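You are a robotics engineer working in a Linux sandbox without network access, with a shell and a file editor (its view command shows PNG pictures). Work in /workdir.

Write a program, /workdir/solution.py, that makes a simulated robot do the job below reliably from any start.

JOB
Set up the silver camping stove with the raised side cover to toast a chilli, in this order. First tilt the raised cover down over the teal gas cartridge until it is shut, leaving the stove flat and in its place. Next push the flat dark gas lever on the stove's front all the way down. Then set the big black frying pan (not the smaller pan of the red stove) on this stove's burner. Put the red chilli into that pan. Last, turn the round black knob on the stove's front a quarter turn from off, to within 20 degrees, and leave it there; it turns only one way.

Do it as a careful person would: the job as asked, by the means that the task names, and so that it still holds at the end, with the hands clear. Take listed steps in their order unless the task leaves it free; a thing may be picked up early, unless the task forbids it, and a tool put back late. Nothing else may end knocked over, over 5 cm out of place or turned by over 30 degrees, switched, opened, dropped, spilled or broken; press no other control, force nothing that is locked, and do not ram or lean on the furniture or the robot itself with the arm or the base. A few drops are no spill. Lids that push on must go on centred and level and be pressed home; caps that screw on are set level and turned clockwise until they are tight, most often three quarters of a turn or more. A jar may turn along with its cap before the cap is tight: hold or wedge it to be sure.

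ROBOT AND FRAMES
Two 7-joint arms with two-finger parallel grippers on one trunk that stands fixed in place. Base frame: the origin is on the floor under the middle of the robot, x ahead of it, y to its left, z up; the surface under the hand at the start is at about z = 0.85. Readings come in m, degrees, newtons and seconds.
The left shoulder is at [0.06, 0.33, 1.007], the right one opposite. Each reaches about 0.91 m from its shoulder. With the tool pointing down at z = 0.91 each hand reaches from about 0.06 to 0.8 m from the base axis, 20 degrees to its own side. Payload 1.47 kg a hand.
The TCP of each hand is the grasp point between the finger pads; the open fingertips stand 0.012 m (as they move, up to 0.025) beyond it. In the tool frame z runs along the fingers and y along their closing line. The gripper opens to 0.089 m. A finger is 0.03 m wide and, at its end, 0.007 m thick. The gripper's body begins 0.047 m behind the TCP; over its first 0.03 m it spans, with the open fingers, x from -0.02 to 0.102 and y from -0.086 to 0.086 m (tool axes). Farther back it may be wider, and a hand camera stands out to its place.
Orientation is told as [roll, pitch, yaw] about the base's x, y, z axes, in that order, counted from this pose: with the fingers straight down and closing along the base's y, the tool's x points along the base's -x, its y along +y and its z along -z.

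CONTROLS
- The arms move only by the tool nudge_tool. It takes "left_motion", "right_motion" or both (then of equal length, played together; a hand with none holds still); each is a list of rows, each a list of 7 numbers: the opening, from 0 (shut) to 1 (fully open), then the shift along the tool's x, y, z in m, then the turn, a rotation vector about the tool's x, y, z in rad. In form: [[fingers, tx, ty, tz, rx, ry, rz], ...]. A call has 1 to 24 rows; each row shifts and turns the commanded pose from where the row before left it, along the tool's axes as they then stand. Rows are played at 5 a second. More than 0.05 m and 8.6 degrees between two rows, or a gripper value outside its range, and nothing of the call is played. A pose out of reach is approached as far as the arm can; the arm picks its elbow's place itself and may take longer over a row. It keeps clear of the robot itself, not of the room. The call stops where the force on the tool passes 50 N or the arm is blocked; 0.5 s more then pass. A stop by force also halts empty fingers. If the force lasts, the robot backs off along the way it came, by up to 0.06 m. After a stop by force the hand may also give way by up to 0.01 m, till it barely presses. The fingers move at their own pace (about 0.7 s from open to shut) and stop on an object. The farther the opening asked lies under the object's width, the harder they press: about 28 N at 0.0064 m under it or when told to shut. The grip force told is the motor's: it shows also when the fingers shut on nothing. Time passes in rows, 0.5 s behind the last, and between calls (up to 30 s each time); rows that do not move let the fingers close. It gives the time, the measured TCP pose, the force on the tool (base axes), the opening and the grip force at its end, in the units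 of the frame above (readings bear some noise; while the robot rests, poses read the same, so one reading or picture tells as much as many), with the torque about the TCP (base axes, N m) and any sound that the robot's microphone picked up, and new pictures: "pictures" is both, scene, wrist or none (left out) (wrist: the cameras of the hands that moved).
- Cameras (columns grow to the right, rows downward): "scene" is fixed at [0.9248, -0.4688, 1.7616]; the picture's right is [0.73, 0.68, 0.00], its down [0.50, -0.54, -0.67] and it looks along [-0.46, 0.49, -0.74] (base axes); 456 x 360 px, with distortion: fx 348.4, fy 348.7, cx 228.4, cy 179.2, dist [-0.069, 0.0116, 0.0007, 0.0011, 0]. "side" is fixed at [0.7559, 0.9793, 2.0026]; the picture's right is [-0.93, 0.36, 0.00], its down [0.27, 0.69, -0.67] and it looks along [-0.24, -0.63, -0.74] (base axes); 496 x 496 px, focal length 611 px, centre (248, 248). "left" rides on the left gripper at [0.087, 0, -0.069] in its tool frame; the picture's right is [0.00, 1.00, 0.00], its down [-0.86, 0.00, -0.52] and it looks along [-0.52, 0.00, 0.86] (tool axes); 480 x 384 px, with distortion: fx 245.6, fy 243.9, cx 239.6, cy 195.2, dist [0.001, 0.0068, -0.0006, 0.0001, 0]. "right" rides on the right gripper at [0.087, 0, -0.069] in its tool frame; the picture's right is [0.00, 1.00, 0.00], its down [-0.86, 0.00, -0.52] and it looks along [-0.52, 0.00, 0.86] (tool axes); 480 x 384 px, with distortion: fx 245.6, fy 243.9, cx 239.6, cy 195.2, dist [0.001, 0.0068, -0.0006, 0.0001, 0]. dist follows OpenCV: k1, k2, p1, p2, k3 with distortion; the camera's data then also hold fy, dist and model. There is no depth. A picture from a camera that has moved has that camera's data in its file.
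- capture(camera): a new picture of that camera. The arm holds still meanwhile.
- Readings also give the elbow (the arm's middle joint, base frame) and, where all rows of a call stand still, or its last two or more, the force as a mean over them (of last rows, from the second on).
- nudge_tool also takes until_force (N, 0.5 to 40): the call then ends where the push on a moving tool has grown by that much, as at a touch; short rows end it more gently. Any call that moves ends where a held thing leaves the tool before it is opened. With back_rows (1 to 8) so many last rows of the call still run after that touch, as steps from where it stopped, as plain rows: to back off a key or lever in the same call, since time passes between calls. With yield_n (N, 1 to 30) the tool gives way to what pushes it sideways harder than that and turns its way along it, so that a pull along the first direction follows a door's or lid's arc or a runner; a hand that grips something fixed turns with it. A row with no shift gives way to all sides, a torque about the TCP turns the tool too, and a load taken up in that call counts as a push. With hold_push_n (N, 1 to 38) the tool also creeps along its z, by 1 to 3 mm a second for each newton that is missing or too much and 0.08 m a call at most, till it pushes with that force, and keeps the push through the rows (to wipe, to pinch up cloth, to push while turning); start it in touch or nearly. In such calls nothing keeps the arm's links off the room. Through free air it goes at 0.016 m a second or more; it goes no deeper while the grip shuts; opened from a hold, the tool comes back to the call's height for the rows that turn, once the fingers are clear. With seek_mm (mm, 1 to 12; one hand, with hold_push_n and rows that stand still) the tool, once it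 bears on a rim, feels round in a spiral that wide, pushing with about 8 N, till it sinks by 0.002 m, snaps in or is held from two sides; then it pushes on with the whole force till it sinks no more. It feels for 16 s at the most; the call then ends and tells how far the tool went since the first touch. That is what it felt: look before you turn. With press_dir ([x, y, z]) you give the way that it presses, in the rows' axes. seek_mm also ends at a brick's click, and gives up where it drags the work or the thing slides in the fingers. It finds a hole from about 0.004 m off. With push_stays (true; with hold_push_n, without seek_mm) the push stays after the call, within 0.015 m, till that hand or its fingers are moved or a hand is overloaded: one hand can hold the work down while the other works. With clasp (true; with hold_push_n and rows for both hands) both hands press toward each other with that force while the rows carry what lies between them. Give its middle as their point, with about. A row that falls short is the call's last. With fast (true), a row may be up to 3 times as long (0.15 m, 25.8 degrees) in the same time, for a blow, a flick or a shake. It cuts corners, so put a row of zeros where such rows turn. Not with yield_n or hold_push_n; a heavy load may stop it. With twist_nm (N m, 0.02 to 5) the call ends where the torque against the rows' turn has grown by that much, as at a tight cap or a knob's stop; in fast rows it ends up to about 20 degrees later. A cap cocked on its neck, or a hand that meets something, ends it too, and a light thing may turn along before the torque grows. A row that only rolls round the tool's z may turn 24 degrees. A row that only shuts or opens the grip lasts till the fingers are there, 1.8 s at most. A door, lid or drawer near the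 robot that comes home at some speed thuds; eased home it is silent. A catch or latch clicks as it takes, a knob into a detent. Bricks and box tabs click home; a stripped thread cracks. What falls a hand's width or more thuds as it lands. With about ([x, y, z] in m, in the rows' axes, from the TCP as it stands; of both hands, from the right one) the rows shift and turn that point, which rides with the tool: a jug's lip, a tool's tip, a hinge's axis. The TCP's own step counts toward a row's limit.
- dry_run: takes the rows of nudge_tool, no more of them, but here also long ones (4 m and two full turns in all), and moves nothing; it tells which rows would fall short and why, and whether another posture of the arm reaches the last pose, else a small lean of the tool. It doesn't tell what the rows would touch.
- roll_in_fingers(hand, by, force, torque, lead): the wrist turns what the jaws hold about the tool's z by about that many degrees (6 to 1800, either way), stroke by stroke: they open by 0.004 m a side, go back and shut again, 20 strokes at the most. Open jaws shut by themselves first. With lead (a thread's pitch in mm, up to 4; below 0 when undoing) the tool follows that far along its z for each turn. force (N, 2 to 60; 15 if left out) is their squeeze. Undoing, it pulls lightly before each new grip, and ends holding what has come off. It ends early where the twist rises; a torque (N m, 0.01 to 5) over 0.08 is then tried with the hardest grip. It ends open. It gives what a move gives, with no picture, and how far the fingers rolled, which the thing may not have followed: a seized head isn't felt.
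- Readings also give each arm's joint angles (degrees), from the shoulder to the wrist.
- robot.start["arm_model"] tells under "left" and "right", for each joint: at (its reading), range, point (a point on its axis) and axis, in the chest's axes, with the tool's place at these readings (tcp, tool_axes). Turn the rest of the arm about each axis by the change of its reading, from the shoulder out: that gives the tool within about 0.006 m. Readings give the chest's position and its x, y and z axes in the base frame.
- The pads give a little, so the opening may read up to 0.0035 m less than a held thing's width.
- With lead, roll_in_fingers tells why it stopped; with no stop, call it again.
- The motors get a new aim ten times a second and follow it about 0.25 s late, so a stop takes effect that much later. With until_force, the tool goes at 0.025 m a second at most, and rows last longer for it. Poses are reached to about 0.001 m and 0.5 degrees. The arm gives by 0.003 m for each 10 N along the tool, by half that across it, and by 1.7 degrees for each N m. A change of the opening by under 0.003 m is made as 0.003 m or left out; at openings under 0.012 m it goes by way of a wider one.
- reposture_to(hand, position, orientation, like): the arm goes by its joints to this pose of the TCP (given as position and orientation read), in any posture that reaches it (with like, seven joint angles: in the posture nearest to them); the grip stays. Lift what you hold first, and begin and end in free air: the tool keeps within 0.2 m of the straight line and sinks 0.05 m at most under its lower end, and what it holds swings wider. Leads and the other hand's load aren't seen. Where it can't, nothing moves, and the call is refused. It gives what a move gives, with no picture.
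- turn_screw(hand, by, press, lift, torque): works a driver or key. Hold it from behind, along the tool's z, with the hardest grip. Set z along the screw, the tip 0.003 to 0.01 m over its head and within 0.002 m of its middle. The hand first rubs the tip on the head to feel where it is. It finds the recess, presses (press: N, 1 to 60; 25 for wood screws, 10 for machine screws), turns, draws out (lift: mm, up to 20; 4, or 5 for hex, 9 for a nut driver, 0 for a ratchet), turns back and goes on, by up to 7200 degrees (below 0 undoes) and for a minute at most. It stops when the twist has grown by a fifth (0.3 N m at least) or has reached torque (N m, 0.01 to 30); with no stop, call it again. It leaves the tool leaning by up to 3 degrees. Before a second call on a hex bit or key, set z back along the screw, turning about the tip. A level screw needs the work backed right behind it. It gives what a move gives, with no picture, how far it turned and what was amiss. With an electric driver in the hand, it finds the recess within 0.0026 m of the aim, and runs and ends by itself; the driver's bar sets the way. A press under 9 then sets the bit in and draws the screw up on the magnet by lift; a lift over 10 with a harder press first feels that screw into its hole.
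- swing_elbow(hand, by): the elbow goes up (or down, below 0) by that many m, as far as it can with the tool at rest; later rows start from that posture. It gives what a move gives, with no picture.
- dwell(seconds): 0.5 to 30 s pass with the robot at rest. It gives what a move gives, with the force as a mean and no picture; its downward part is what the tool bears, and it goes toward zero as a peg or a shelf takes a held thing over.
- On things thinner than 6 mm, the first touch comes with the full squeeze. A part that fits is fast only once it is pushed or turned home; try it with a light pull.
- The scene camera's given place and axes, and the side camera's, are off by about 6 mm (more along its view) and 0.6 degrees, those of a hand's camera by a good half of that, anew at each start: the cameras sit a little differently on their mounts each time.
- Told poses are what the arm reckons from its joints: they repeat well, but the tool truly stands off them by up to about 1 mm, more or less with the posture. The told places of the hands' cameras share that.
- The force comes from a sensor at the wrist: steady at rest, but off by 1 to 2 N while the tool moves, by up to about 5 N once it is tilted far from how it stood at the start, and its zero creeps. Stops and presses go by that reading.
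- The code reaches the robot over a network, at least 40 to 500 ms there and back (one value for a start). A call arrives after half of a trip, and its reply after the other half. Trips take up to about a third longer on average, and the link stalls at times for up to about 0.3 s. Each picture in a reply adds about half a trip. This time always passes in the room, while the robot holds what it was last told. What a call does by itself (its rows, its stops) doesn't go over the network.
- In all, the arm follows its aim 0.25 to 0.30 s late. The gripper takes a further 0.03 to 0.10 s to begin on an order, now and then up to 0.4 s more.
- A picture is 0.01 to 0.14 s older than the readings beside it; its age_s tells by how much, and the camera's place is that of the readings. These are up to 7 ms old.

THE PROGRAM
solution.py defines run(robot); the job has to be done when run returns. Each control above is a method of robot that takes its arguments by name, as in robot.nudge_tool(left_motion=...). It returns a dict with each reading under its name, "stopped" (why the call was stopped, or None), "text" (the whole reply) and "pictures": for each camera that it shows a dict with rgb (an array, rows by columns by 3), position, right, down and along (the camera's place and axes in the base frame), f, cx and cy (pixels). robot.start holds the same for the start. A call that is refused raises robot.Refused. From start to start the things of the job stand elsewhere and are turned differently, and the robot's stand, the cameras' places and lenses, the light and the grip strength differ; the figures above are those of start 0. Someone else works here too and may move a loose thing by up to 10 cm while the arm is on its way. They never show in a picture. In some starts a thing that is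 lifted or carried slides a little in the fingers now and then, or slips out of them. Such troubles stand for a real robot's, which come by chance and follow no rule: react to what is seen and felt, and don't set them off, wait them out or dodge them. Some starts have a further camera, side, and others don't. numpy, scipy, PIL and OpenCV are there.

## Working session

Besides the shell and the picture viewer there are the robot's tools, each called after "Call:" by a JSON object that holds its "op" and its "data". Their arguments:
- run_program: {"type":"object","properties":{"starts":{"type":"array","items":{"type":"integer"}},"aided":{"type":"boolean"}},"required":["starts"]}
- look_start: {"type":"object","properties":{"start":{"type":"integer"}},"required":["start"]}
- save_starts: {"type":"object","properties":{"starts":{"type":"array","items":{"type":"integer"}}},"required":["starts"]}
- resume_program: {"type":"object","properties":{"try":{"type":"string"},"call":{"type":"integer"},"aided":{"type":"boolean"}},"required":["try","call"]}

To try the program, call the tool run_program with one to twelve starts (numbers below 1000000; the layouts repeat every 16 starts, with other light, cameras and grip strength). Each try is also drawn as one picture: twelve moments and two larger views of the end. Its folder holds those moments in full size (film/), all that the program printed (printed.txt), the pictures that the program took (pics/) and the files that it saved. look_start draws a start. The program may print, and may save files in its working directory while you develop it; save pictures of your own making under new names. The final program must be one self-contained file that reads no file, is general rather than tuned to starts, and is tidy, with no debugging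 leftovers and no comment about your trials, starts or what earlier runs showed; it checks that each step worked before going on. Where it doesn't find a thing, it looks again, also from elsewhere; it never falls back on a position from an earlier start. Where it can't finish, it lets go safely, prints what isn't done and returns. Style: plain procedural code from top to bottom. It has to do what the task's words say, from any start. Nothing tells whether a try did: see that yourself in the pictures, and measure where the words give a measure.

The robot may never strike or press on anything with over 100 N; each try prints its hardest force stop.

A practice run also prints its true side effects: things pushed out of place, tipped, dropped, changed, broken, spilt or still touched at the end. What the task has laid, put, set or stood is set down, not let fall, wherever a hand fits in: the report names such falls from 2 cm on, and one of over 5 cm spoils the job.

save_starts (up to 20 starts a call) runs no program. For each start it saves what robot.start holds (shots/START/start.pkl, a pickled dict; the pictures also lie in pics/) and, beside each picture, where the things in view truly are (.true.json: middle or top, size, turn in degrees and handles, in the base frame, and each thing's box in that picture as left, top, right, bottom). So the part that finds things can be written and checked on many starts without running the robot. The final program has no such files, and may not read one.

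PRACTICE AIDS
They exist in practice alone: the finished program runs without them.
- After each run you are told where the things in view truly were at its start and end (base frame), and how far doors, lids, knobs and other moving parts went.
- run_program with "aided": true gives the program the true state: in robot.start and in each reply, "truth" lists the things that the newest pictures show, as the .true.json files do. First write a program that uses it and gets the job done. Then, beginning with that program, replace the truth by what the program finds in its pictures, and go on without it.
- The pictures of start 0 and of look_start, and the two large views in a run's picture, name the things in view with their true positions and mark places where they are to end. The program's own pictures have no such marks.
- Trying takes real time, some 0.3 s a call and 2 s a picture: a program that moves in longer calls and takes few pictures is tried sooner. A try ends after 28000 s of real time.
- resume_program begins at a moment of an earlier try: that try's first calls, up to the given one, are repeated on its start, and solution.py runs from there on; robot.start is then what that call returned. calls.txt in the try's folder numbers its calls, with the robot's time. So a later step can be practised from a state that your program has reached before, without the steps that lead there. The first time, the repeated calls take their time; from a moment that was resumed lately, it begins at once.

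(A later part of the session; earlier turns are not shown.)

```bash
cd /workdir && grep -n -E 'STOP|heard' runs/023_start59/log.txt | cut -c1-220; grep -n -E 'grip_gently' runs/023_start59/log.txt | cut -c1-200 | head -30
```

```text
25:shut_cover/move 49.8 [0.5628, -0.2098, 0.9674] [0.0, -0.2, -1.0] F [-0.3, 0.1, 0.8] gap 0.0 22.1 q7 -161.5 STOP stopped in row 12 (right hand): the force on the tool changed by as mu ['heard: thud']
36:push_lever/move 66.1 [0.4066, -0.1479, 0.9047] [-0.1, -0.3, -0.9] F [-1.0, 0.0, 1.3] gap 0.0 21.8 q7 -158.5 STOP stopped in row 24 (right hand): the force on the tool changed by as mu 
57:move_pan/carry/move 107.9 [0.4644, -0.0095, 0.9689] [-30.7, 0.1, 58.7] F [-0.7, -0.3, -2.2] gap 0.0035 25.5 q7 -106.9 STOP stopped in row 18 (left hand): the force on the tool changed by as muc 
81:put_chilli/move_chilli/move 162.8 [0.7565, 0.5151, 0.8763] [1.4, -5.6, 0.2] F [0.1, -0.1, 0.6] gap 0.0355 0.1 q7 150.3 STOP stopped in row 10 (left hand): the force on the tool changed by as muc 
87:g/grip_gently/set_fingers 173.9 [0.7561, 0.5154, 0.8784] [1.5, -5.7, 0.2] F [0.3, 0.1, -0.1] gap 0.0168 1.5 q7 150.3 STOP stopped in row 3 (left hand): the held thing left the tool; the comman 
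97:move_chilli/carry/move 194.5 [0.5529, -0.0466, 0.9633] [1.6, -5.5, -52.8] F [0.2, 0.1, 0.1] gap 0.0165 4.8 q7 149.7 STOP stopped in row 8 (left hand): the force on the tool changed by as much 
119:turn_knob/move 239.6 [0.4012, -0.2113, 0.9141] [0.5, -0.3, -1.1] F [-0.4, 0.4, 0.3] gap 0.0 22.4 q7 -156.8 STOP stopped in row 10 (right hand): the force on the tool changed by as mu 
83:g/grip_gently/set_fingers 166.0 [0.7561, 0.5153, 0.8784] [1.5, -5.7, 0.2] F [0.3, 0.1, -0.1] gap 0.0208 0.2 q7 150.3  
84:g/grip_gently/set_fingers 167.6 [0.7561, 0.5153, 0.8784] [1.5, -5.7, 0.2] F [0.3, 0.1, -0.1] gap 0.0192 0.1 q7 150.3  
85:g/grip_gently/set_fingers 169.5 [0.7561, 0.5154, 0.8784] [1.5, -5.7, 0.2] F [0.3, -0.1, -0.1] gap 0.0185 0.0 q7 150.3  
86:g/grip_gently/set_fingers 171.3 [0.7561, 0.5154, 0.8784] [1.5, -5.7, 0.2] F [0.3, 0.1, -0.1] gap 0.0175 2.0 q7 150.3  
87:g/grip_gently/set_fingers 173.9 [0.7561, 0.5154, 0.8784] [1.5, -5.7, 0.2] F [0.3, 0.1, -0.1] gap 0.0168 1.5 q7 150.3 STOP stopped in row 3 (left hand): the held thing left the tool; the comman 
88:g/grip_gently/set_fingers 175.7 [0.7561, 0.5154, 0.8784] [1.5, -5.7, 0.2] F [0.3, 0.0, -0.1] gap 0.0165 2.0 q7 150.3  
89:g/grip_gently/set_fingers 177.5 [0.7561, 0.5154, 0.8784] [1.5, -5.7, 0.2] F [0.4, 0.0, 0.0] gap 0.0165 3.6 q7 150.3  
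90:g/grip_gently/set_fingers 179.4 [0.7561, 0.5155, 0.8784] [1.5, -5.7, 0.2] F [0.3, 0.0, -0.1] gap 0.0165 5.2 q7 150.3  
91:g/grip_gently/set_fingers 181.0 [0.7561, 0.5155, 0.8784] [1.5, -5.7, 0.2] F [0.3, 0.0, -0.2] gap 0.0165 5.4 q7 150.3  
92:  = grip_gently 0.15765765765765774
```

```bash
cd /workdir && cat dev/head.py dev/see.py dev/steps.py > solution.py && python3 - <<'E'
import ast,re
src=open('solution.py').read(); t=ast.parse(src)
print('lines',src.count('\n'),'long',[i+1 for i,l in enumerate(src.split('\n')) if len(l)>120])
names=[n.name for n in t.body if isinstance(n,ast.FunctionDef)]
for n in t.body:
    if isinstance(n,ast.Assign):
        for x in ast.walk(n.targets[0]):
            if isinstance(x,ast.Name): names.append(x.id)
print('once',[n for n in names if len(re.findall(r'\b'+n+r'\b',src))<2])
for f in t.body:
    if isinstance(f,ast.FunctionDef):
        st={x.id for x in ast.walk(f) if isinstance(x,ast.Name) and isinstance(x.ctx,ast.Store)}|{a.arg for a in f.args.args}
        ld={x.id for x in ast.walk(f) if isinstance(x,ast.Name) and isinstance(x.ctx,ast.Load)}
        if st-ld-{'_'}: print(f.name,st-ld)
print([l for l in src.split('\n') if 'print(' in l or 'open(' in l or 'truth' in l])
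E
python3 -m pyflakes solution.py 2>&1 | head; python3 -m pycodestyle --max-line-length=120 solution.py 2>&1 | head; sed -n 176,184p solution.py; sed -n 432,440p solution.py
```

```text
lines 847 long []
once ['run']
["        print('The %s arm keeps its posture.' % hand)", "    print('Not done: %s.' % '; '.join(not_done) if not_done else 'All five steps are done.')"]
python3.13: No module named pyflakes
python3.13: No module named pycodestyle
    move(robot, hand, goal, 1)
    return look(robot, hand)


# ---------------------------------------------------------------- seeing

def project(view, points):
    local = (points - view['position']) @ np.array([view['right'], view['down'], view['along']]).T
    depth = np.maximum(local[..., 2], 1e-3)
    line, around = (lines[0] + lines[1]) / 2, (lines[2] + lines[3] + hub) / 3
    strengths = np.nan_to_num((line - around) / (line + around + 40)).mean(1)
    return np.median(tries[strengths > 0.9 * strengths.max(), 0]) if strengths.max() > 0.15 else None


# ---------------------------------------------------------------- finding

def calibrate(robot, hand, places):
    """Measures where the hand's camera truly sits, from pictures of its own fingers."""
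```

```bash
cd /workdir && grep -n -E 'grip_gently|straddle|move_chilli/carry' runs/025_start81/log.txt | cut -c1-240; grep -n -E '^ *[0-9]+' runs/025_start81/calls.txt | sed -n 70,95p | cut -c1-260; python3 tools/scan.py 'runs/01[4-6]_*' 'runs/020_*' 'runs/02[345]_*' | grep -E ' grip [0-9]' 
```

```text
80:g/straddle/move 106.2 [0.7403, 0.4236, 0.9089] [-0.9, -2.5, 27.2] F [0.1, -0.2, 0.1] gap 0.036 0.1 q7 -167.7  
81:g/straddle/move 110.7 [0.7418, 0.4234, 0.8754] [-0.9, -2.9, 27.7] F [0.1, 0.0, 1.1] gap 0.036 0.1 q7 -167.5 STOP stopped in row 20 (left hand): the force on the tool changed by as muc 
82:g/straddle/move 111.5 [0.7418, 0.4233, 0.8775] [-1.0, -3.0, 27.7] F [0.5, 0.1, 0.2] gap 0.036 0.1 q7 -167.5  
83:  = straddle 0.4
84:g/grip_gently/set_fingers 112.8 [0.7419, 0.4231, 0.8774] [-0.6, -3.1, 27.6] F [0.4, -0.1, 0.1] gap 0.0212 0.1 q7 -167.3  
85:g/grip_gently/set_fingers 114.2 [0.7419, 0.4231, 0.8773] [-0.6, -3.0, 27.6] F [0.5, -0.1, 0.1] gap 0.02 0.0 q7 -167.3  
86:g/grip_gently/set_fingers 115.6 [0.7419, 0.4231, 0.8773] [-0.6, -3.0, 27.6] F [0.4, -0.2, 0.1] gap 0.0189 0.0 q7 -167.3  
87:g/grip_gently/set_fingers 117.0 [0.7419, 0.4231, 0.8773] [-0.6, -3.0, 27.6] F [0.4, -0.2, 0.2] gap 0.0164 0.1 q7 -167.3  
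88:g/grip_gently/set_fingers 118.3 [0.7419, 0.423, 0.8772] [-0.6, -3.0, 27.6] F [0.4, -0.1, 0.0] gap 0.0156 0.0 q7 -167.3  
89:g/grip_gently/set_fingers 119.7 [0.7419, 0.423, 0.8772] [-0.6, -3.0, 27.6] F [0.5, -0.1, 0.2] gap 0.0137 0.4 q7 -167.3  
90:g/grip_gently/set_fingers 121.2 [0.7419, 0.423, 0.8772] [-0.6, -3.0, 27.6] F [0.3, -0.1, 0.1] gap 0.0137 1.5 q7 -167.3  
91:g/grip_gently/set_fingers 123.0 [0.7419, 0.4229, 0.877] [-0.6, -3.0, 27.6] F [0.5, -0.1, 0.1] gap 0.0123 24.3 q7 -167.3  
92:g/grip_gently/set_fingers 123.7 [0.7419, 0.4229, 0.877] [-0.6, -3.0, 27.6] F [0.4, 0.0, 0.0] gap 0.0127 0.0 q7 -167.3 STOP stopped in row 2 (left hand): the held thing left the tool; the comman 
93:g/grip_gently/set_fingers 125.1 [0.7418, 0.4229, 0.877] [-0.6, -3.0, 27.6] F [0.3, 0.0, 0.2] gap 0.0127 3.7 q7 -167.3  
94:g/grip_gently/set_fingers 126.4 [0.7418, 0.4229, 0.877] [-0.6, -3.0, 27.6] F [0.4, 0.0, 0.2] gap 0.0123 5.3 q7 -167.3  
95:g/grip_gently/set_fingers 127.6 [0.7418, 0.4229, 0.877] [-0.6, -3.0, 27.6] F [0.5, 0.1, 0.3] gap 0.0123 5.4 q7 -167.3  
96:  = grip_gently 0.11036036036036043
97:move_chilli/carry/move 129.1 [0.7401, 0.4228, 0.9164] [-1.1, -2.9, 27.7] F [0.2, -0.2, -0.5] gap 0.0123 5.8 q7 -166.8  
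98:move_chilli/carry/move 132.2 [0.6445, 0.1365, 1.0199] [-1.0, -3.2, 1.8] F [0.6, 0.0, -0.1] gap 0.0123 4.8 q7 -162.9  
99:move_chilli/carry/move 134.6 [0.5436, -0.0521, 1.0187] [-0.8, -2.9, -18.2] F [0.6, 0.0, -0.4] gap 0.0123 4.9 q7 -160.7  
100:move_chilli/carry/move 135.6 [0.5441, -0.0524, 0.9801] [-1.2, -3.1, -18.1] F [0.3, 0.0, 0.3] gap 0.0123 5.1 q7 -160.9  
101:move_chilli/carry/move 137.9 [0.5433, -0.0523, 0.9619] [-1.2, -3.1, -18.2] F [0.0, 0.2, 0.8] gap 0.0123 4.7 q7 -160.8 STOP stopped in row 9 (left hand): the force on the tool changed by as much 
70:70 94.3 s dry_run
71:71 96.9 s nudge_tool
72:72 97.0 s capture
73:73 98.6 s dry_run
74:74 98.7 s dry_run
75:75 98.7 s dry_run
76:76 98.8 s dry_run
77:77 98.8 s dry_run
78:78 102.0 s nudge_tool
79:79 102.0 s capture
80:80 105.2 s nudge_tool
81:81 105.2 s capture
82:82 106.2 s nudge_tool
83:83 110.7 s nudge_tool
84:84 111.5 s nudge_tool
85:85 112.8 s nudge_tool
86:86 114.2 s nudge_tool
87:87 115.6 s nudge_tool
88:88 117.0 s nudge_tool
89:89 118.3 s nudge_tool
90:90 119.7 s nudge_tool
91:91 121.2 s nudge_tool
92:92 123.0 s nudge_tool
93:93 123.7 s nudge_tool
94:94 125.1 s nudge_tool
95:95 126.4 s nudge_tool
     g/grip_gently/set_fingers 119.0 grip 26.4 gap 0.0132
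     g/grip_gently/set_fingers 158.7 grip 27.4 gap 0.0164
     move_chilli/carry/move 122.1 grip 10.6 gap 0.0164
     g/grip_gently/set_fingers 151.0 grip 8.5 gap 0.014
     g/grip_gently/set_fingers 123.0 grip 24.3 gap 0.0123
```

```bash
cd /workdir && cp solution.py dev/solution_v3_final.py && md5sum solution.py
```

```text
9754468b6f5b6ecb999947ade5789d2f  solution.py
```

Call:
{"op": "run_program", "data": {"starts": [100,101,102,103,104,105,106,107,108,109,110,111]}}

```text
start 100: the program ran to its end; ended at 181 s after 127 calls; force stops 0; side effects: none; picture: runs/026_start100/film.png
truly, at the start (base frame, m): silver stove cartridge cover middle [0.469, -0.261, 0.96], turned to 70.1 degrees (shut 0.0, open 110.0); silver stove gas lever middle [0.342, -0.122, 0.898], slid to 0.0 (shut 0.0, open 0.022); frying pan middle [0.485, 0.25, 0.884], turned 180.0 degrees; silver stove ring top [0.501, -0.056, 0.931], turned 172.0 degrees; chilli middle [0.701, 0.473, 0.86], turned 38.0 degrees; silver stove knob middle [0.335, -0.188, 0.885], turned to 0.0 degrees (shut 0.0, open 140.0); silver stove middle [0.496, -0.09, 0.894], turned 172.0 degrees; silver stove gas valve middle [0.378, -0.195, 0.895], slid to 0.0 (shut 0.0, open 0.011); gas cartridge middle [0.479, -0.209, 0.902], turned -20.0 degrees; silver stove cartridge clamp middle [0.583, -0.224, 0.908], slid to 0.0 (shut 0.0, open 0.012)
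truly, at the end (base frame, m): silver stove cartridge cover middle [0.476, -0.21, 0.934], turned to -0.0 degrees (shut 0.0, open 110.0); silver stove gas lever middle [0.342, -0.122, 0.876], slid to 0.022 (shut 0.0, open 0.022); frying pan middle [0.413, -0.045, 0.965], turned 175.0 degrees; silver stove ring top [0.501, -0.056, 0.931], turned 172.0 degrees; chilli middle [0.497, -0.055, 0.945], turned -16.0 degrees; silver stove knob middle [0.335, -0.188, 0.885], turned to 86.3 degrees (shut 0.0, open 140.0); silver stove middle [0.496, -0.09, 0.894], turned 172.0 degrees; gas cartridge middle [0.48, -0.209, 0.902], turned -99.0 degrees; wooden spoon middle [0.43, 0.5, 0.858], turned -85.0 degrees; lemongrass stalk middle [0.569, -0.479, 0.858], turned 167.0 degrees
truly, parts that move: silver stove cartridge cover turns from 0 (shut) to 110 (open) degrees: 70.1 at the start, -0 to 70.1 on the way, -0 at the end; silver stove gas lever slides from 0 (shut) to 22 (open) mm: 0 at the start, 0 to 22 on the way, 22 at the end; silver stove knob turns from 0 (shut) to 140 (open) degrees: 0 at the start, 0 to 86.3 on the way, 86.3 at the end; silver stove gas valve slides from 0 (shut) to 11 (open) mm: 0 at the start, 0 to 11 on the way, 11 at the end; silver stove cartridge clamp slides from 0 (shut) to 12 (open) mm: 0 at the start, 0 to 12.2 on the way, 12.2 at the end
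All five steps are done.

start 101: the program ran to its end; ended at 231 s after 142 calls; force stops 0; side effects: none; picture: runs/026_start101/film.png
truly, at the start (base frame, m): silver stove cartridge cover middle [0.612, -0.266, 0.96], turned to 70.0 degrees (shut 0.0, open 110.0); silver stove gas lever middle [0.467, -0.146, 0.898], slid to 0.0 (shut 0.0, open 0.022); frying pan middle [0.535, 0.25, 0.884], turned 180.0 degrees; silver stove ring top [0.615, -0.058, 0.931], turned 180.0 degrees; chilli middle [0.791, 0.324, 0.86], turned 101.0 degrees; silver stove knob middle [0.47, -0.213, 0.885], turned to 0.0 degrees (shut 0.0, open 140.0); silver stove middle [0.615, -0.093, 0.894], turned 180.0 degrees; silver stove gas valve middle [0.513, -0.213, 0.895], slid to 0.0 (shut 0.0, open 0.011); chopping block middle [0.638, -0.705, 0.87], turned 180.0 degrees
truly, at the end (base frame, m): silver stove cartridge cover middle [0.612, -0.215, 0.934], turned to -0.0 degrees (shut 0.0, open 110.0); silver stove gas lever middle [0.467, -0.146, 0.876], slid to 0.022 (shut 0.0, open 0.022); frying pan middle [0.529, -0.06, 0.965], turned -177.0 degrees; silver stove ring top [0.615, -0.058, 0.931], turned 180.0 degrees; chilli middle [0.62, -0.063, 0.942], turned 80.0 degrees; silver stove knob middle [0.47, -0.213, 0.885], turned to 89.3 degrees (shut 0.0, open 140.0); silver stove middle [0.615, -0.093, 0.894], turned 180.0 degrees; silver stove gas valve middle [0.524, -0.213, 0.895], slid to 0.011 (shut 0.0, open 0.011); gas cartridge middle [0.616, -0.213, 0.902], turned 29.0 degrees; wooden spoon middle [0.48, 0.5, 0.858], turned -85.0 degrees
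truly, parts that move: silver stove cartridge cover turns from 0 (shut) to 110 (open) degrees: 70 at the start, -0 to 70 on the way, -0 at the end; silver stove gas lever slides from 0 (shut) to 22 (open) mm: 0 at the start, 0 to 22 on the way, 22 at the end; silver stove knob turns from 0 (shut) to 140 (open) degrees: 0 at the start, 0 to 89.3 on the way, 89.3 at the end; silver stove gas valve slides from 0 (shut) to 11 (open) mm: 0 at the start, 0 to 11 on the way, 11 at the end; silver stove cartridge clamp slides from 0 (shut) to 12 (open) mm: 0 at the start, 0 to 12.2 on the way, 12.2 at the end
All five steps are done.

start 102: the program ran to its end; ended at 233 s after 144 calls; force stops 0; side effects: none; picture: runs/026_start102/film.png
truly, at the start (base frame, m): silver stove cartridge cover middle [0.562, -0.266, 0.96], turned to 70.0 degrees (shut 0.0, open 110.0); silver stove gas lever middle [0.417, -0.146, 0.898], slid to 0.0 (shut 0.0, open 0.022); frying pan middle [0.485, 0.25, 0.884], turned 180.0 degrees; silver stove ring top [0.565, -0.058, 0.931], turned 180.0 degrees; chilli middle [0.784, 0.422, 0.86], turned 8.0 degrees; silver stove knob middle [0.42, -0.213, 0.885], turned to 0.0 degrees (shut 0.0, open 140.0); silver stove middle [0.565, -0.093, 0.894], turned 180.0 degrees; silver stove gas valve middle [0.463, -0.213, 0.895], slid to 0.0 (shut 0.0, open 0.011); gas cartridge middle [0.565, -0.213, 0.902], turned 7.0 degrees
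truly, at the end (base frame, m): silver stove cartridge cover middle [0.562, -0.215, 0.934], turned to -0.0 degrees (shut 0.0, open 110.0); silver stove gas lever middle [0.417, -0.146, 0.876], slid to 0.022 (shut 0.0, open 0.022); frying pan middle [0.483, -0.066, 0.965], turned -176.0 degrees; silver stove ring top [0.565, -0.058, 0.931], turned 180.0 degrees; chilli middle [0.563, -0.052, 0.942], turned -37.0 degrees; silver stove knob middle [0.42, -0.213, 0.885], turned to 88.4 degrees (shut 0.0, open 140.0); silver stove middle [0.565, -0.093, 0.894], turned 180.0 degrees; silver stove gas valve middle [0.474, -0.213, 0.895], slid to 0.011 (shut 0.0, open 0.011); gas cartridge middle [0.566, -0.213, 0.902], turned 39.0 degrees; wooden spoon middle [0.43, 0.5, 0.858], turned -85.0 degrees; silver stove cartridge clamp middle [0.658, -0.213, 0.908], slid to 0.0122 (shut 0.0, open 0.012); lemongrass stalk middle [0.569, -0.479, 0.858], turned 167.0 degrees
truly, parts that move: silver stove cartridge cover turns from 0 (shut) to 110 (open) degrees: 70 at the start, -0 to 70 on the way, -0 at the end; silver stove gas lever slides from 0 (shut) to 22 (open) mm: 0 at the start, 0 to 22 on the way, 22 at the end; silver stove knob turns from 0 (shut) to 140 (open) degrees: 0 at the start, 0 to 88.4 on the way, 88.4 at the end; silver stove gas valve slides from 0 (shut) to 11 (open) mm: 0 at the start, 0 to 11 on the way, 11 at the end; silver stove cartridge clamp slides from 0 (shut) to 12 (open) mm: 0 at the start, 0 to 12.2 on the way, 12.2 at the end
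All five steps are done.

start 103: the program ran to its end; ended at 193 s after 131 calls; force stops 0; side effects: none; picture: runs/026_start103/film.png
truly, at the start (base frame, m): silver stove cartridge cover middle [0.492, -0.266, 0.96], turned to 70.1 degrees (shut 0.0, open 110.0); silver stove gas lever middle [0.351, -0.14, 0.898], slid to 0.0 (shut 0.0, open 0.022); frying pan middle [0.435, 0.25, 0.884], turned 180.0 degrees; silver stove ring top [0.503, -0.058, 0.931], turned 178.0 degrees; chilli middle [0.733, 0.462, 0.86], turned -83.0 degrees; silver stove knob middle [0.351, -0.207, 0.885], turned to 0.0 degrees (shut 0.0, open 140.0); silver stove middle [0.501, -0.093, 0.894], turned 178.0 degrees; silver stove gas valve middle [0.395, -0.209, 0.895], slid to 0.0 (shut 0.0, open 0.011); gas cartridge middle [0.497, -0.213, 0.902], turned -12.0 degrees; silver stove cartridge clamp middle [0.602, -0.217, 0.908], slid to 0.0 (shut 0.0, open 0.012)
truly, at the end (base frame, m): silver stove cartridge cover middle [0.494, -0.214, 0.934], turned to -0.0 degrees (shut 0.0, open 110.0); silver stove gas lever middle [0.351, -0.14, 0.876], slid to 0.022 (shut 0.0, open 0.022); frying pan middle [0.416, -0.058, 0.965], turned -179.0 degrees; silver stove ring top [0.503, -0.058, 0.931], turned 178.0 degrees; chilli middle [0.505, -0.054, 0.942], turned -138.0 degrees; silver stove knob middle [0.351, -0.207, 0.885], turned to 86.1 degrees (shut 0.0, open 140.0); silver stove middle [0.501, -0.093, 0.894], turned 178.0 degrees; silver stove gas valve middle [0.406, -0.209, 0.895], slid to 0.011 (shut 0.0, open 0.011); gas cartridge middle [0.497, -0.213, 0.902], turned 28.0 degrees; silver stove cartridge clamp middle [0.59, -0.217, 0.908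], slid to 0.0122 (shut 0.0, open 0.012); lemongrass stalk middle [0.519, -0.479, 0.858], turned 167.0 degrees; wooden spoon middle [0.38, 0.5, 0.858], turned -85.0 degrees; lemongrass stalk middle [0.529, -0.514, 0.857], turned 172.0 degrees
truly, parts that move: silver stove cartridge cover turns from 0 (shut) to 110 (open) degrees: 70.1 at the start, -0 to 70.1 on the way, -0 at the end; silver stove gas lever slides from 0 (shut) to 22 (open) mm: 0 at the start, 0 to 22 on the way, 22 at the end; silver stove knob turns from 0 (shut) to 140 (open) degrees: 0 at the start, 0 to 86.1 on the way, 86.1 at the end; silver stove gas valve slides from 0 (shut) to 11 (open) mm: 0 at the start, 0 to 11 on the way, 11 at the end; silver stove cartridge clamp slides from 0 (shut) to 12 (open) mm: 0 at the start, 0 to 12.2 on the way, 12.2 at the end
All five steps are done.

start 104: the program ran to its end; ended at 270 s after 190 calls; force stops 0; side effects: none; picture: runs/026_start104/film.png
truly, at the start (base frame, m): silver stove cartridge cover middle [0.562, -0.266, 0.96], turned to 70.0 degrees (shut 0.0, open 110.0); silver stove gas lever middle [0.417, -0.146, 0.898], slid to 0.0 (shut 0.0, open 0.022); frying pan middle [0.485, 0.25, 0.884], turned 180.0 degrees; silver stove ring top [0.565, -0.058, 0.931], turned 180.0 degrees; chilli middle [0.68, 0.526, 0.86], turned -10.0 degrees; silver stove knob middle [0.42, -0.213, 0.885], turned to 0.0 degrees (shut 0.0, open 140.0); silver stove middle [0.565, -0.093, 0.894], turned 180.0 degrees; silver stove gas valve middle [0.463, -0.213, 0.895], slid to 0.0 (shut 0.0, open 0.011); gas cartridge middle [0.565, -0.213, 0.902], turned 7.0 degrees; silver stove cartridge clamp middle [0.67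, -0.213, 0.908], slid to 0.0 (shut 0.0, open 0.012)
truly, at the end (base frame, m): silver stove cartridge cover middle [0.562, -0.215, 0.934], turned to -0.0 degrees (shut 0.0, open 110.0); silver stove gas lever middle [0.417, -0.146, 0.876], slid to 0.022 (shut 0.0, open 0.022); frying pan middle [0.478, -0.066, 0.965], turned -177.0 degrees; silver stove ring top [0.565, -0.058, 0.931], turned 180.0 degrees; chilli middle [0.565, -0.053, 0.942], turned -46.0 degrees; silver stove knob middle [0.42, -0.213, 0.885], turned to 90.2 degrees (shut 0.0, open 140.0); silver stove middle [0.565, -0.093, 0.894], turned 180.0 degrees; silver stove gas valve middle [0.474, -0.213, 0.895], slid to 0.011 (shut 0.0, open 0.011); gas cartridge middle [0.566, -0.213, 0.902], turned 4.0 degrees; wooden spoon middle [0.43, 0.5, 0.858], turned -85.0 degrees; silver stove cartridge clamp middle [0.658, -0.213, 0.908], slid to 0.0122 (shut 0.0, open 0.012); lemongrass stalk middle [0.569, -0.479, 0.858], turned 167.0 degrees
truly, parts that move: silver stove cartridge cover turns from 0 (shut) to 110 (open) degrees: 70 at the start, -0 to 70 on the way, -0 at the end; silver stove gas lever slides from 0 (shut) to 22 (open) mm: 0 at the start, 0 to 22 on the way, 22 at the end; silver stove knob turns from 0 (shut) to 140 (open) degrees: 0 at the start, 0 to 90.2 on the way, 90.2 at the end; silver stove gas valve slides from 0 (shut) to 11 (open) mm: 0 at the start, 0 to 11 on the way, 11 at the end; silver stove cartridge clamp slides from 0 (shut) to 12 (open) mm: 0 at the start, 0 to 12.2 on the way, 12.2 at the end
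All five steps are done.

start 105: the program ran to its end; ended at 189 s after 147 calls; force stops 0; side effects: none; picture: runs/026_start105/film.png
truly, at the start (base frame, m): silver stove cartridge cover middle [0.612, -0.266, 0.96], turned to 70.0 degrees (shut 0.0, open 110.0); silver stove gas lever middle [0.467, -0.146, 0.898], slid to 0.0 (shut 0.0, open 0.022); frying pan middle [0.535, 0.25, 0.884], turned 180.0 degrees; silver stove ring top [0.615, -0.058, 0.931], turned 180.0 degrees; chilli middle [0.794, 0.469, 0.86], turned -58.0 degrees; silver stove knob middle [0.47, -0.213, 0.885], turned to 0.0 degrees (shut 0.0, open 140.0); silver stove middle [0.615, -0.093, 0.894], turned 180.0 degrees; chopping block middle [0.638, -0.705, 0.87], turned 180.0 degrees
truly, at the end (base frame, m): silver stove cartridge cover middle [0.612, -0.215, 0.934], turned to -0.0 degrees (shut 0.0, open 110.0); silver stove gas lever middle [0.467, -0.146, 0.876], slid to 0.022 (shut 0.0, open 0.022); frying pan middle [0.526, -0.062, 0.965], turned -176.0 degrees; silver stove ring top [0.615, -0.058, 0.931], turned 180.0 degrees; chilli middle [0.611, -0.053, 0.942], turned -103.0 degrees; silver stove knob middle [0.47, -0.213, 0.885], turned to 91.4 degrees (shut 0.0, open 140.0); silver stove middle [0.615, -0.093, 0.894], turned 180.0 degrees; silver stove gas valve middle [0.524, -0.213, 0.895], slid to 0.011 (shut 0.0, open 0.011); gas cartridge middle [0.616, -0.213, 0.902], turned 38.0 degrees; wooden spoon middle [0.48, 0.5, 0.858], turned -85.0 degrees
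truly, parts that move: silver stove cartridge cover turns from 0 (shut) to 110 (open) degrees: 70 at the start, -0 to 70 on the way, -0 at the end; silver stove gas lever slides from 0 (shut) to 22 (open) mm: 0 at the start, 0 to 22 on the way, 22 at the end; silver stove knob turns from 0 (shut) to 140 (open) degrees: 0 at the start, 0 to 91.4 on the way, 91.4 at the end; silver stove gas valve slides from 0 (shut) to 11 (open) mm: 0 at the start, 0 to 11 on the way, 11 at the end; silver stove cartridge clamp slides from 0 (shut) to 12 (open) mm: 0 at the start, 0 to 12.2 on the way, 12.2 at the end
All five steps are done.

start 106: the program ran to its end; ended at 202 s after 137 calls; force stops 0; side effects: none; picture: runs/026_start106/film.png
truly, at the start (base frame, m): silver stove cartridge cover middle [0.612, -0.277, 0.96], turned to 70.1 degrees (shut 0.0, open 110.0); silver stove gas lever middle [0.465, -0.159, 0.898], slid to 0.0 (shut 0.0, open 0.022); frying pan middle [0.535, 0.25, 0.884], turned 180.0 degrees; silver stove ring top [0.613, -0.069, 0.931], turned -179.0 degrees; chilli middle [0.714, 0.493, 0.86], turned 26.0 degrees; silver stove knob middle [0.469, -0.226, 0.885], turned to 0.0 degrees (shut 0.0, open 140.0); silver stove middle [0.613, -0.104, 0.894], turned -179.0 degrees; silver stove gas valve middle [0.512, -0.225, 0.895], slid to 0.0 (shut 0.0, open 0.011); gas cartridge middle [0.615, -0.224, 0.902], turned -9.0 degrees
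truly, at the end (base frame, m): silver stove cartridge cover middle [0.612, -0.226, 0.934], turned to -0.0 degrees (shut 0.0, open 110.0); silver stove gas lever middle [0.466, -0.159, 0.876], slid to 0.022 (shut 0.0, open 0.022); frying pan middle [0.527, -0.071, 0.965], turned -179.0 degrees; silver stove ring top [0.613, -0.069, 0.931], turned -179.0 degrees; chilli middle [0.608, -0.075, 0.942], turned -18.0 degrees; silver stove knob middle [0.469, -0.226, 0.885], turned to 90.8 degrees (shut 0.0, open 140.0); silver stove middle [0.613, -0.104, 0.894], turned -179.0 degrees; silver stove gas valve middle [0.523, -0.225, 0.895], slid to 0.011 (shut 0.0, open 0.011); gas cartridge middle [0.615, -0.224, 0.902], turned 36.0 degrees; wooden spoon middle [0.48, 0.5, 0.858], turned -85.0 degrees
truly, parts that move: silver stove cartridge cover turns from 0 (shut) to 110 (open) degrees: 70.1 at the start, -0 to 70.1 on the way, -0 at the end; silver stove gas lever slides from 0 (shut) to 22 (open) mm: 0 at the start, 0 to 22 on the way, 22 at the end; silver stove knob turns from 0 (shut) to 140 (open) degrees: 0 at the start, 0 to 90.8 on the way, 90.8 at the end; silver stove gas valve slides from 0 (shut) to 11 (open) mm: 0 at the start, 0 to 11 on the way, 11 at the end; silver stove cartridge clamp slides from 0 (shut) to 12 (open) mm: 0 at the start, 0 to 12.2 on the way, 12.2 at the end
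All five steps are done.

start 107: the program ran to its end; ended at 232 s after 175 calls; force stops 0; side effects: none; picture: runs/026_start107/film.png
truly, at the start (base frame, m): silver stove cartridge cover middle [0.56, -0.272, 0.96], turned to 70.1 degrees (shut 0.0, open 110.0); silver stove gas lever middle [0.417, -0.15, 0.898], slid to 0.0 (shut 0.0, open 0.022); frying pan middle [0.585, 0.25, 0.884], turned 180.0 degrees; silver stove ring top [0.566, -0.064, 0.931], turned 179.0 degrees; chilli middle [0.779, 0.516, 0.86], turned 179.0 degrees; silver stove knob middle [0.418, -0.217, 0.885], turned to 0.0 degrees (shut 0.0, open 140.0); silver stove middle [0.566, -0.099, 0.894], turned 179.0 degrees; silver stove gas valve middle [0.462, -0.218, 0.895], slid to 0.0 (shut 0.0, open 0.011); gas cartridge middle [0.564, -0.219, 0.902], turned -10.0 degrees
truly, at the end (base frame, m): silver stove cartridge cover middle [0.561, -0.221, 0.934], turned to -0.0 degrees (shut 0.0, open 110.0); silver stove gas lever middle [0.417, -0.15, 0.876], slid to 0.022 (shut 0.0, open 0.022); frying pan middle [0.479, -0.068, 0.965], turned -177.0 degrees; silver stove ring top [0.566, -0.064, 0.931], turned 179.0 degrees; chilli middle [0.566, -0.063, 0.945], turned 129.0 degrees; silver stove knob middle [0.418, -0.217, 0.885], turned to 88.6 degrees (shut 0.0, open 140.0); silver stove middle [0.566, -0.099, 0.894], turned 179.0 degrees; wooden spoon middle [0.53, 0.5, 0.858], turned -85.0 degrees
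truly, parts that move: silver stove cartridge cover turns from 0 (shut) to 110 (open) degrees: 70.1 at the start, -0 to 70.1 on the way, -0 at the end; silver stove gas lever slides from 0 (shut) to 22 (open) mm: 0 at the start, 0 to 22 on the way, 22 at the end; silver stove knob turns from 0 (shut) to 140 (open) degrees: 0 at the start, 0 to 88.6 on the way, 88.6 at the end; silver stove gas valve slides from 0 (shut) to 11 (open) mm: 0 at the start, 0 to 11 on the way, 11 at the end; silver stove cartridge clamp slides from 0 (shut) to 12 (open) mm: 0 at the start, 0 to 12.2 on the way, 12.2 at the end
All five steps are done.

start 108: the program ran to its end; ended at 188 s after 127 calls; force stops 0; side effects: none; picture: runs/026_start108/film.png
truly, at the start (base frame, m): silver stove cartridge cover middle [0.562, -0.316, 0.96], turned to 70.0 degrees (shut 0.0, open 110.0); silver stove gas lever middle [0.417, -0.196, 0.898], slid to 0.0 (shut 0.0, open 0.022); frying pan middle [0.485, 0.2, 0.884], turned 180.0 degrees; silver stove ring top [0.565, -0.108, 0.931], turned 180.0 degrees; chilli middle [0.72, 0.454, 0.86], turned -148.0 degrees; silver stove knob middle [0.42, -0.263, 0.885], turned to 0.0 degrees (shut 0.0, open 140.0); silver stove middle [0.565, -0.143, 0.894], turned 180.0 degrees; chopping block middle [0.588, -0.755, 0.87], turned 180.0 degrees; lemongrass stalk middle [0.579, -0.564, 0.857], turned 172.0 degrees; lemongrass stalk middle [0.569, -0.529, 0.858], turned 167.0 degrees; silver stove gas valve middle [0.463, -0.263, 0.895], slid to 0.0 (shut 0.0, open 0.011); garlic clove middle [0.719, 0.052, 0.856], turned -130.0 degrees
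truly, at the end (base frame, m): silver stove cartridge cover middle [0.562, -0.265, 0.934], turned to -0.0 degrees (shut 0.0, open 110.0); silver stove gas lever middle [0.417, -0.196, 0.876], slid to 0.022 (shut 0.0, open 0.022); frying pan middle [0.479, -0.109, 0.965], turned -179.0 degrees; silver stove ring top [0.565, -0.108, 0.931], turned 180.0 degrees; chilli middle [0.566, -0.117, 0.942], turned 162.0 degrees; silver stove knob middle [0.42, -0.263, 0.885], turned to 89.8 degrees (shut 0.0, open 140.0); silver stove middle [0.565, -0.143, 0.894], turned 180.0 degrees; silver stove gas valve middle [0.474, -0.263, 0.895], slid to 0.011 (shut 0.0, open 0.011); gas cartridge middle [0.566, -0.263, 0.902], turned 48.0 degrees; wooden spoon middle [0.43, 0.45, 0.858], turned -85.0 degrees; silver stove cartridge clamp middle [0.658, -0.263, 0.908], slid to 0.0122 (shut 0.0, open 0.012); tongs middle [0.534, 0.493, 0.865], turned -95.0 degrees
truly, parts that move: silver stove cartridge cover turns from 0 (shut) to 110 (open) degrees: 70 at the start, -0 to 70 on the way, -0 at the end; silver stove gas lever slides from 0 (shut) to 22 (open) mm: 0 at the start, 0 to 22 on the way, 22 at the end; silver stove knob turns from 0 (shut) to 140 (open) degrees: 0 at the start, 0 to 89.8 on the way, 89.8 at the end; silver stove gas valve slides from 0 (shut) to 11 (open) mm: 0 at the start, 0 to 11 on the way, 11 at the end; silver stove cartridge clamp slides from 0 (shut) to 12 (open) mm: 0 at the start, 0 to 12.2 on the way, 12.2 at the end
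All five steps are done.

start 109: the program ran to its end; ended at 205 s after 146 calls; force stops 0; side effects: none; picture: runs/026_start109/film.png
truly, at the start (base frame, m): silver stove cartridge cover middle [0.512, -0.266, 0.96], turned to 70.0 degrees (shut 0.0, open 110.0); silver stove gas lever middle [0.367, -0.146, 0.898], slid to 0.0 (shut 0.0, open 0.022); frying pan middle [0.435, 0.25, 0.884], turned 180.0 degrees; silver stove ring top [0.515, -0.058, 0.931], turned 180.0 degrees; chilli middle [0.632, 0.456, 0.86], turned -122.0 degrees; silver stove knob middle [0.37, -0.213, 0.885], turned to 0.0 degrees (shut 0.0, open 140.0); silver stove middle [0.515, -0.093, 0.894], turned 180.0 degrees; chopping block middle [0.538, -0.705, 0.87], turned 180.0 degrees; lemongrass stalk middle [0.529, -0.514, 0.857], turned 172.0 degrees; lemongrass stalk middle [0.519, -0.479, 0.858], turned 167.0 degrees
truly, at the end (base frame, m): silver stove cartridge cover middle [0.512, -0.215, 0.934], turned to -0.0 degrees (shut 0.0, open 110.0); silver stove gas lever middle [0.367, -0.146, 0.876], slid to 0.022 (shut 0.0, open 0.022); frying pan middle [0.43, -0.061, 0.965], turned -177.0 degrees; silver stove ring top [0.515, -0.058, 0.931], turned 180.0 degrees; chilli middle [0.52, -0.065, 0.942], turned -173.0 degrees; silver stove knob middle [0.37, -0.213, 0.885], turned to 88.7 degrees (shut 0.0, open 140.0); silver stove middle [0.515, -0.093, 0.894], turned 180.0 degrees; silver stove gas valve middle [0.424, -0.213, 0.895], slid to 0.011 (shut 0.0, open 0.011); gas cartridge middle [0.516, -0.213, 0.902], turned 13.0 degrees; silver stove cartridge clamp middle [0.608, -0.213, 0.908], slid to 0.0122 (shut 0.0, open 0.012); lemongrass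 stalk middle [0.519, -0.479, 0.858], turned 167.0 degrees; wooden spoon middle [0.38, 0.5, 0.858], turned -85.0 degrees; lemongrass stalk middle [0.529, -0.514, 0.857], turned 172.0 degrees
truly, parts that move: silver stove cartridge cover turns from 0 (shut) to 110 (open) degrees: 70 at the start, -0 to 70 on the way, -0 at the end; silver stove gas lever slides from 0 (shut) to 22 (open) mm: 0 at the start, 0 to 22 on the way, 22 at the end; silver stove knob turns from 0 (shut) to 140 (open) degrees: 0 at the start, 0 to 88.7 on the way, 88.7 at the end; silver stove gas valve slides from 0 (shut) to 11 (open) mm: 0 at the start, 0 to 11 on the way, 11 at the end; silver stove cartridge clamp slides from 0 (shut) to 12 (open) mm: 0 at the start, 0 to 12.2 on the way, 12.2 at the end; silver stove valve pin slides from 0 (shut) to 4 (open) mm: 3.6 at the start, 3.6 to 3.6 on the way, 3.6 at the end
All five steps are done.

start 110: the program ran to its end; ended at 193 s after 130 calls; force stops 0; side effects: none; picture: runs/026_start110/film.png
truly, at the start (base frame, m): silver stove cartridge cover middle [0.612, -0.316, 0.96], turned to 70.0 degrees (shut 0.0, open 110.0); silver stove gas lever middle [0.467, -0.196, 0.898], slid to 0.0 (shut 0.0, open 0.022); frying pan middle [0.535, 0.2, 0.884], turned 180.0 degrees; silver stove ring top [0.615, -0.108, 0.931], turned 180.0 degrees; chilli middle [0.668, 0.443, 0.86], turned -85.0 degrees; silver stove knob middle [0.47, -0.263, 0.885], turned to 0.0 degrees (shut 0.0, open 140.0); silver stove middle [0.615, -0.143, 0.894], turned 180.0 degrees
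truly, at the end (base frame, m): silver stove cartridge cover middle [0.612, -0.265, 0.934], turned to -0.0 degrees (shut 0.0, open 110.0); silver stove gas lever middle [0.467, -0.196, 0.876], slid to 0.022 (shut 0.0, open 0.022); frying pan middle [0.527, -0.112, 0.965], turned -176.0 degrees; silver stove ring top [0.615, -0.108, 0.931], turned 180.0 degrees; chilli middle [0.612, -0.105, 0.945], turned -133.0 degrees; silver stove knob middle [0.47, -0.263, 0.885], turned to 90.0 degrees (shut 0.0, open 140.0); silver stove middle [0.615, -0.143, 0.894], turned 180.0 degrees; silver stove gas valve middle [0.524, -0.263, 0.895], slid to 0.011 (shut 0.0, open 0.011); wooden spoon middle [0.48, 0.45, 0.858], turned -85.0 degrees; gas cartridge middle [0.616, -0.263, 0.902], turned 46.0 degrees
truly, parts that move: silver stove cartridge cover turns from 0 (shut) to 110 (open) degrees: 70 at the start, -0 to 70 on the way, -0 at the end; silver stove gas lever slides from 0 (shut) to 22 (open) mm: 0 at the start, 0 to 22 on the way, 22 at the end; silver stove knob turns from 0 (shut) to 140 (open) degrees: 0 at the start, 0 to 90 on the way, 90 at the end; silver stove gas valve slides from 0 (shut) to 11 (open) mm: 0 at the start, 0 to 11 on the way, 11 at the end; silver stove cartridge clamp slides from 0 (shut) to 12 (open) mm: 0 at the start, 0 to 12.2 on the way, 12.2 at the end
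All five steps are done.

start 111: the program ran to its end; ended at 191 s after 139 calls; force stops 0; side effects: none; picture: runs/026_start111/film.png
truly, at the start (base frame, m): silver stove cartridge cover middle [0.512, -0.266, 0.96], turned to 70.0 degrees (shut 0.0, open 110.0); silver stove gas lever middle [0.367, -0.146, 0.898], slid to 0.0 (shut 0.0, open 0.022); frying pan middle [0.435, 0.25, 0.884], turned 180.0 degrees; silver stove ring top [0.515, -0.058, 0.931], turned 180.0 degrees; chilli middle [0.712, 0.441, 0.86], turned -76.0 degrees; silver stove knob middle [0.37, -0.213, 0.885], turned to 0.0 degrees (shut 0.0, open 140.0); silver stove middle [0.515, -0.093, 0.894], turned 180.0 degrees; silver stove gas valve middle [0.413, -0.213, 0.895], slid to 0.0 (shut 0.0, open 0.011); gas cartridge middle [0.515, -0.213, 0.902], turned 7.0 degrees; silver stove cartridge clamp middle [0.62, -0.213, 0.908], slid to 0.0 (shut 0.0, open 0.012); garlic clove middle [0.669, 0.102, 0.856], turned -130.0 degrees; wooden spoon middle [0.38, 0.5, 0.858], turned -85.0 degrees
truly, at the end (base frame, m): silver stove cartridge cover middle [0.512, -0.215, 0.934], turned to -0.0 degrees (shut 0.0, open 110.0); silver stove gas lever middle [0.367, -0.146, 0.876], slid to 0.022 (shut 0.0, open 0.022); frying pan middle [0.428, -0.062, 0.965], turned -177.0 degrees; silver stove ring top [0.515, -0.058, 0.931], turned 180.0 degrees; chilli middle [0.521, -0.062, 0.942], turned -137.0 degrees; silver stove knob middle [0.37, -0.213, 0.885], turned to 90.1 degrees (shut 0.0, open 140.0); silver stove middle [0.515, -0.093, 0.894], turned 180.0 degrees; silver stove gas valve middle [0.424, -0.213, 0.895], slid to 0.011 (shut 0.0, open 0.011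); gas cartridge middle [0.516, -0.213, 0.902], turned 41.0 degrees; silver stove cartridge clamp middle [0.608, -0.213, 0.908], slid to 0.0122 (shut 0.0, open 0.012); lemongrass stalk middle [0.519, -0.479, 0.858], turned 167.0 degrees; wooden spoon middle [0.38, 0.5, 0.858], turned -85.0 degrees; lemongrass stalk middle [0.529, -0.514, 0.857], turned 172.0 degrees
truly, parts that move: silver stove cartridge cover turns from 0 (shut) to 110 (open) degrees: 70 at the start, -0 to 70 on the way, -0 at the end; silver stove gas lever slides from 0 (shut) to 22 (open) mm: 0 at the start, 0 to 22 on the way, 22 at the end; silver stove knob turns from 0 (shut) to 140 (open) degrees: 0 at the start, 0 to 90.1 on the way, 90.1 at the end; silver stove gas valve slides from 0 (shut) to 11 (open) mm: 0 at the start, 0 to 11 on the way, 11 at the end; silver stove cartridge clamp slides from 0 (shut) to 12 (open) mm: 0 at the start, 0 to 12.2 on the way, 12.2 at the end
All five steps are done.
```

View /workdir/runs/026_start104/film.png

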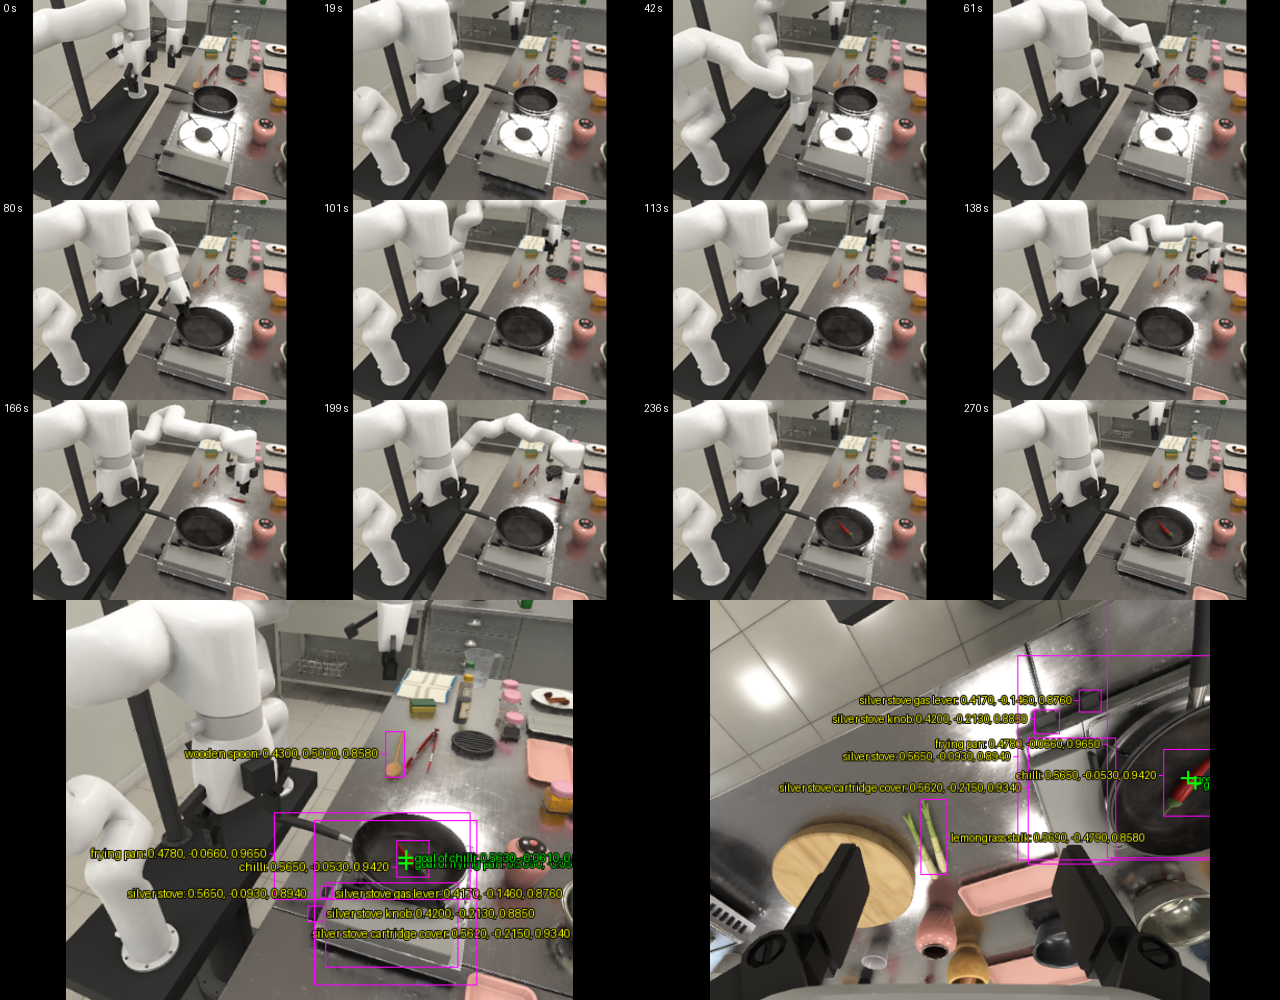

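```bash
cd /workdir && ls runs/026_start104 runs/026_start104/pics | head -60; for r in runs/026_*; do echo $r $(ls $r/pics | grep -c 'left.png') $(ls $r/pics | grep -c 'right.png') $(grep -c reposture $r/calls.txt); done; head -5 runs/026_start104/calls.txt; python3 - <<'E'
import cv2, glob, numpy as np
ims=[]
for r in sorted(glob.glob('/workdir/runs/026_*')):
    im=cv2.imread(sorted(glob.glob(r+'/film/*.png'))[-1]); im=cv2.resize(im,(456,360)); cv2.putText(im,r[-8:],(5,20),0,0.7,(0,255,255),2); ims.append(im)
cv2.imwrite('/workdir/view/ends.png',np.vstack([np.hstack(ims[i:i+4]) for i in (0,4,8)]))
E
```

```text
runs/026_start104:
calls.txt
film
film.png
pics
printed.txt
solution.py

runs/026_start104/pics:
000_left.json
000_left.png
000_right.json
000_right.png
000_scene.json
000_scene.png
000_side.json
000_side.png
008_left.json
008_left.png
011_left.json
011_left.png
017_right.json
017_right.png
021_right.json
021_right.png
026_right.json
026_right.png
030_right.json
030_right.png
037_right.json
037_right.png
040_right.json
040_right.png
052_left.json
052_left.png
055_left.json
055_left.png
059_left.json
059_left.png
061_left.json
061_left.png
077_right.json
077_right.png
080_right.json
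080_right.png
086_left.json
086_left.png
092_left.json
092_left.png
094_left.json
094_left.png
103_left.json
103_left.png
126_left.json
126_left.png
128_left.json
128_left.png
159_left.json
159_left.png
162_left.json
runs/026_start100 10 15 11
runs/026_start101 10 15 11
runs/026_start102 10 15 11
runs/026_start103 10 15 11
runs/026_start104 16 15 13
runs/026_start105 10 15 11
runs/026_start106 10 15 11
runs/026_start107 13 15 12
runs/026_start108 10 15 11
runs/026_start109 14 15 12
runs/026_start110 10 15 11
runs/026_start111 13 15 12
1 2.2 s reposture_to
2 3.8 s nudge_tool
3 5.5 s reposture_to
4 6.3 s nudge_tool
5 6.4 s dry_run
```

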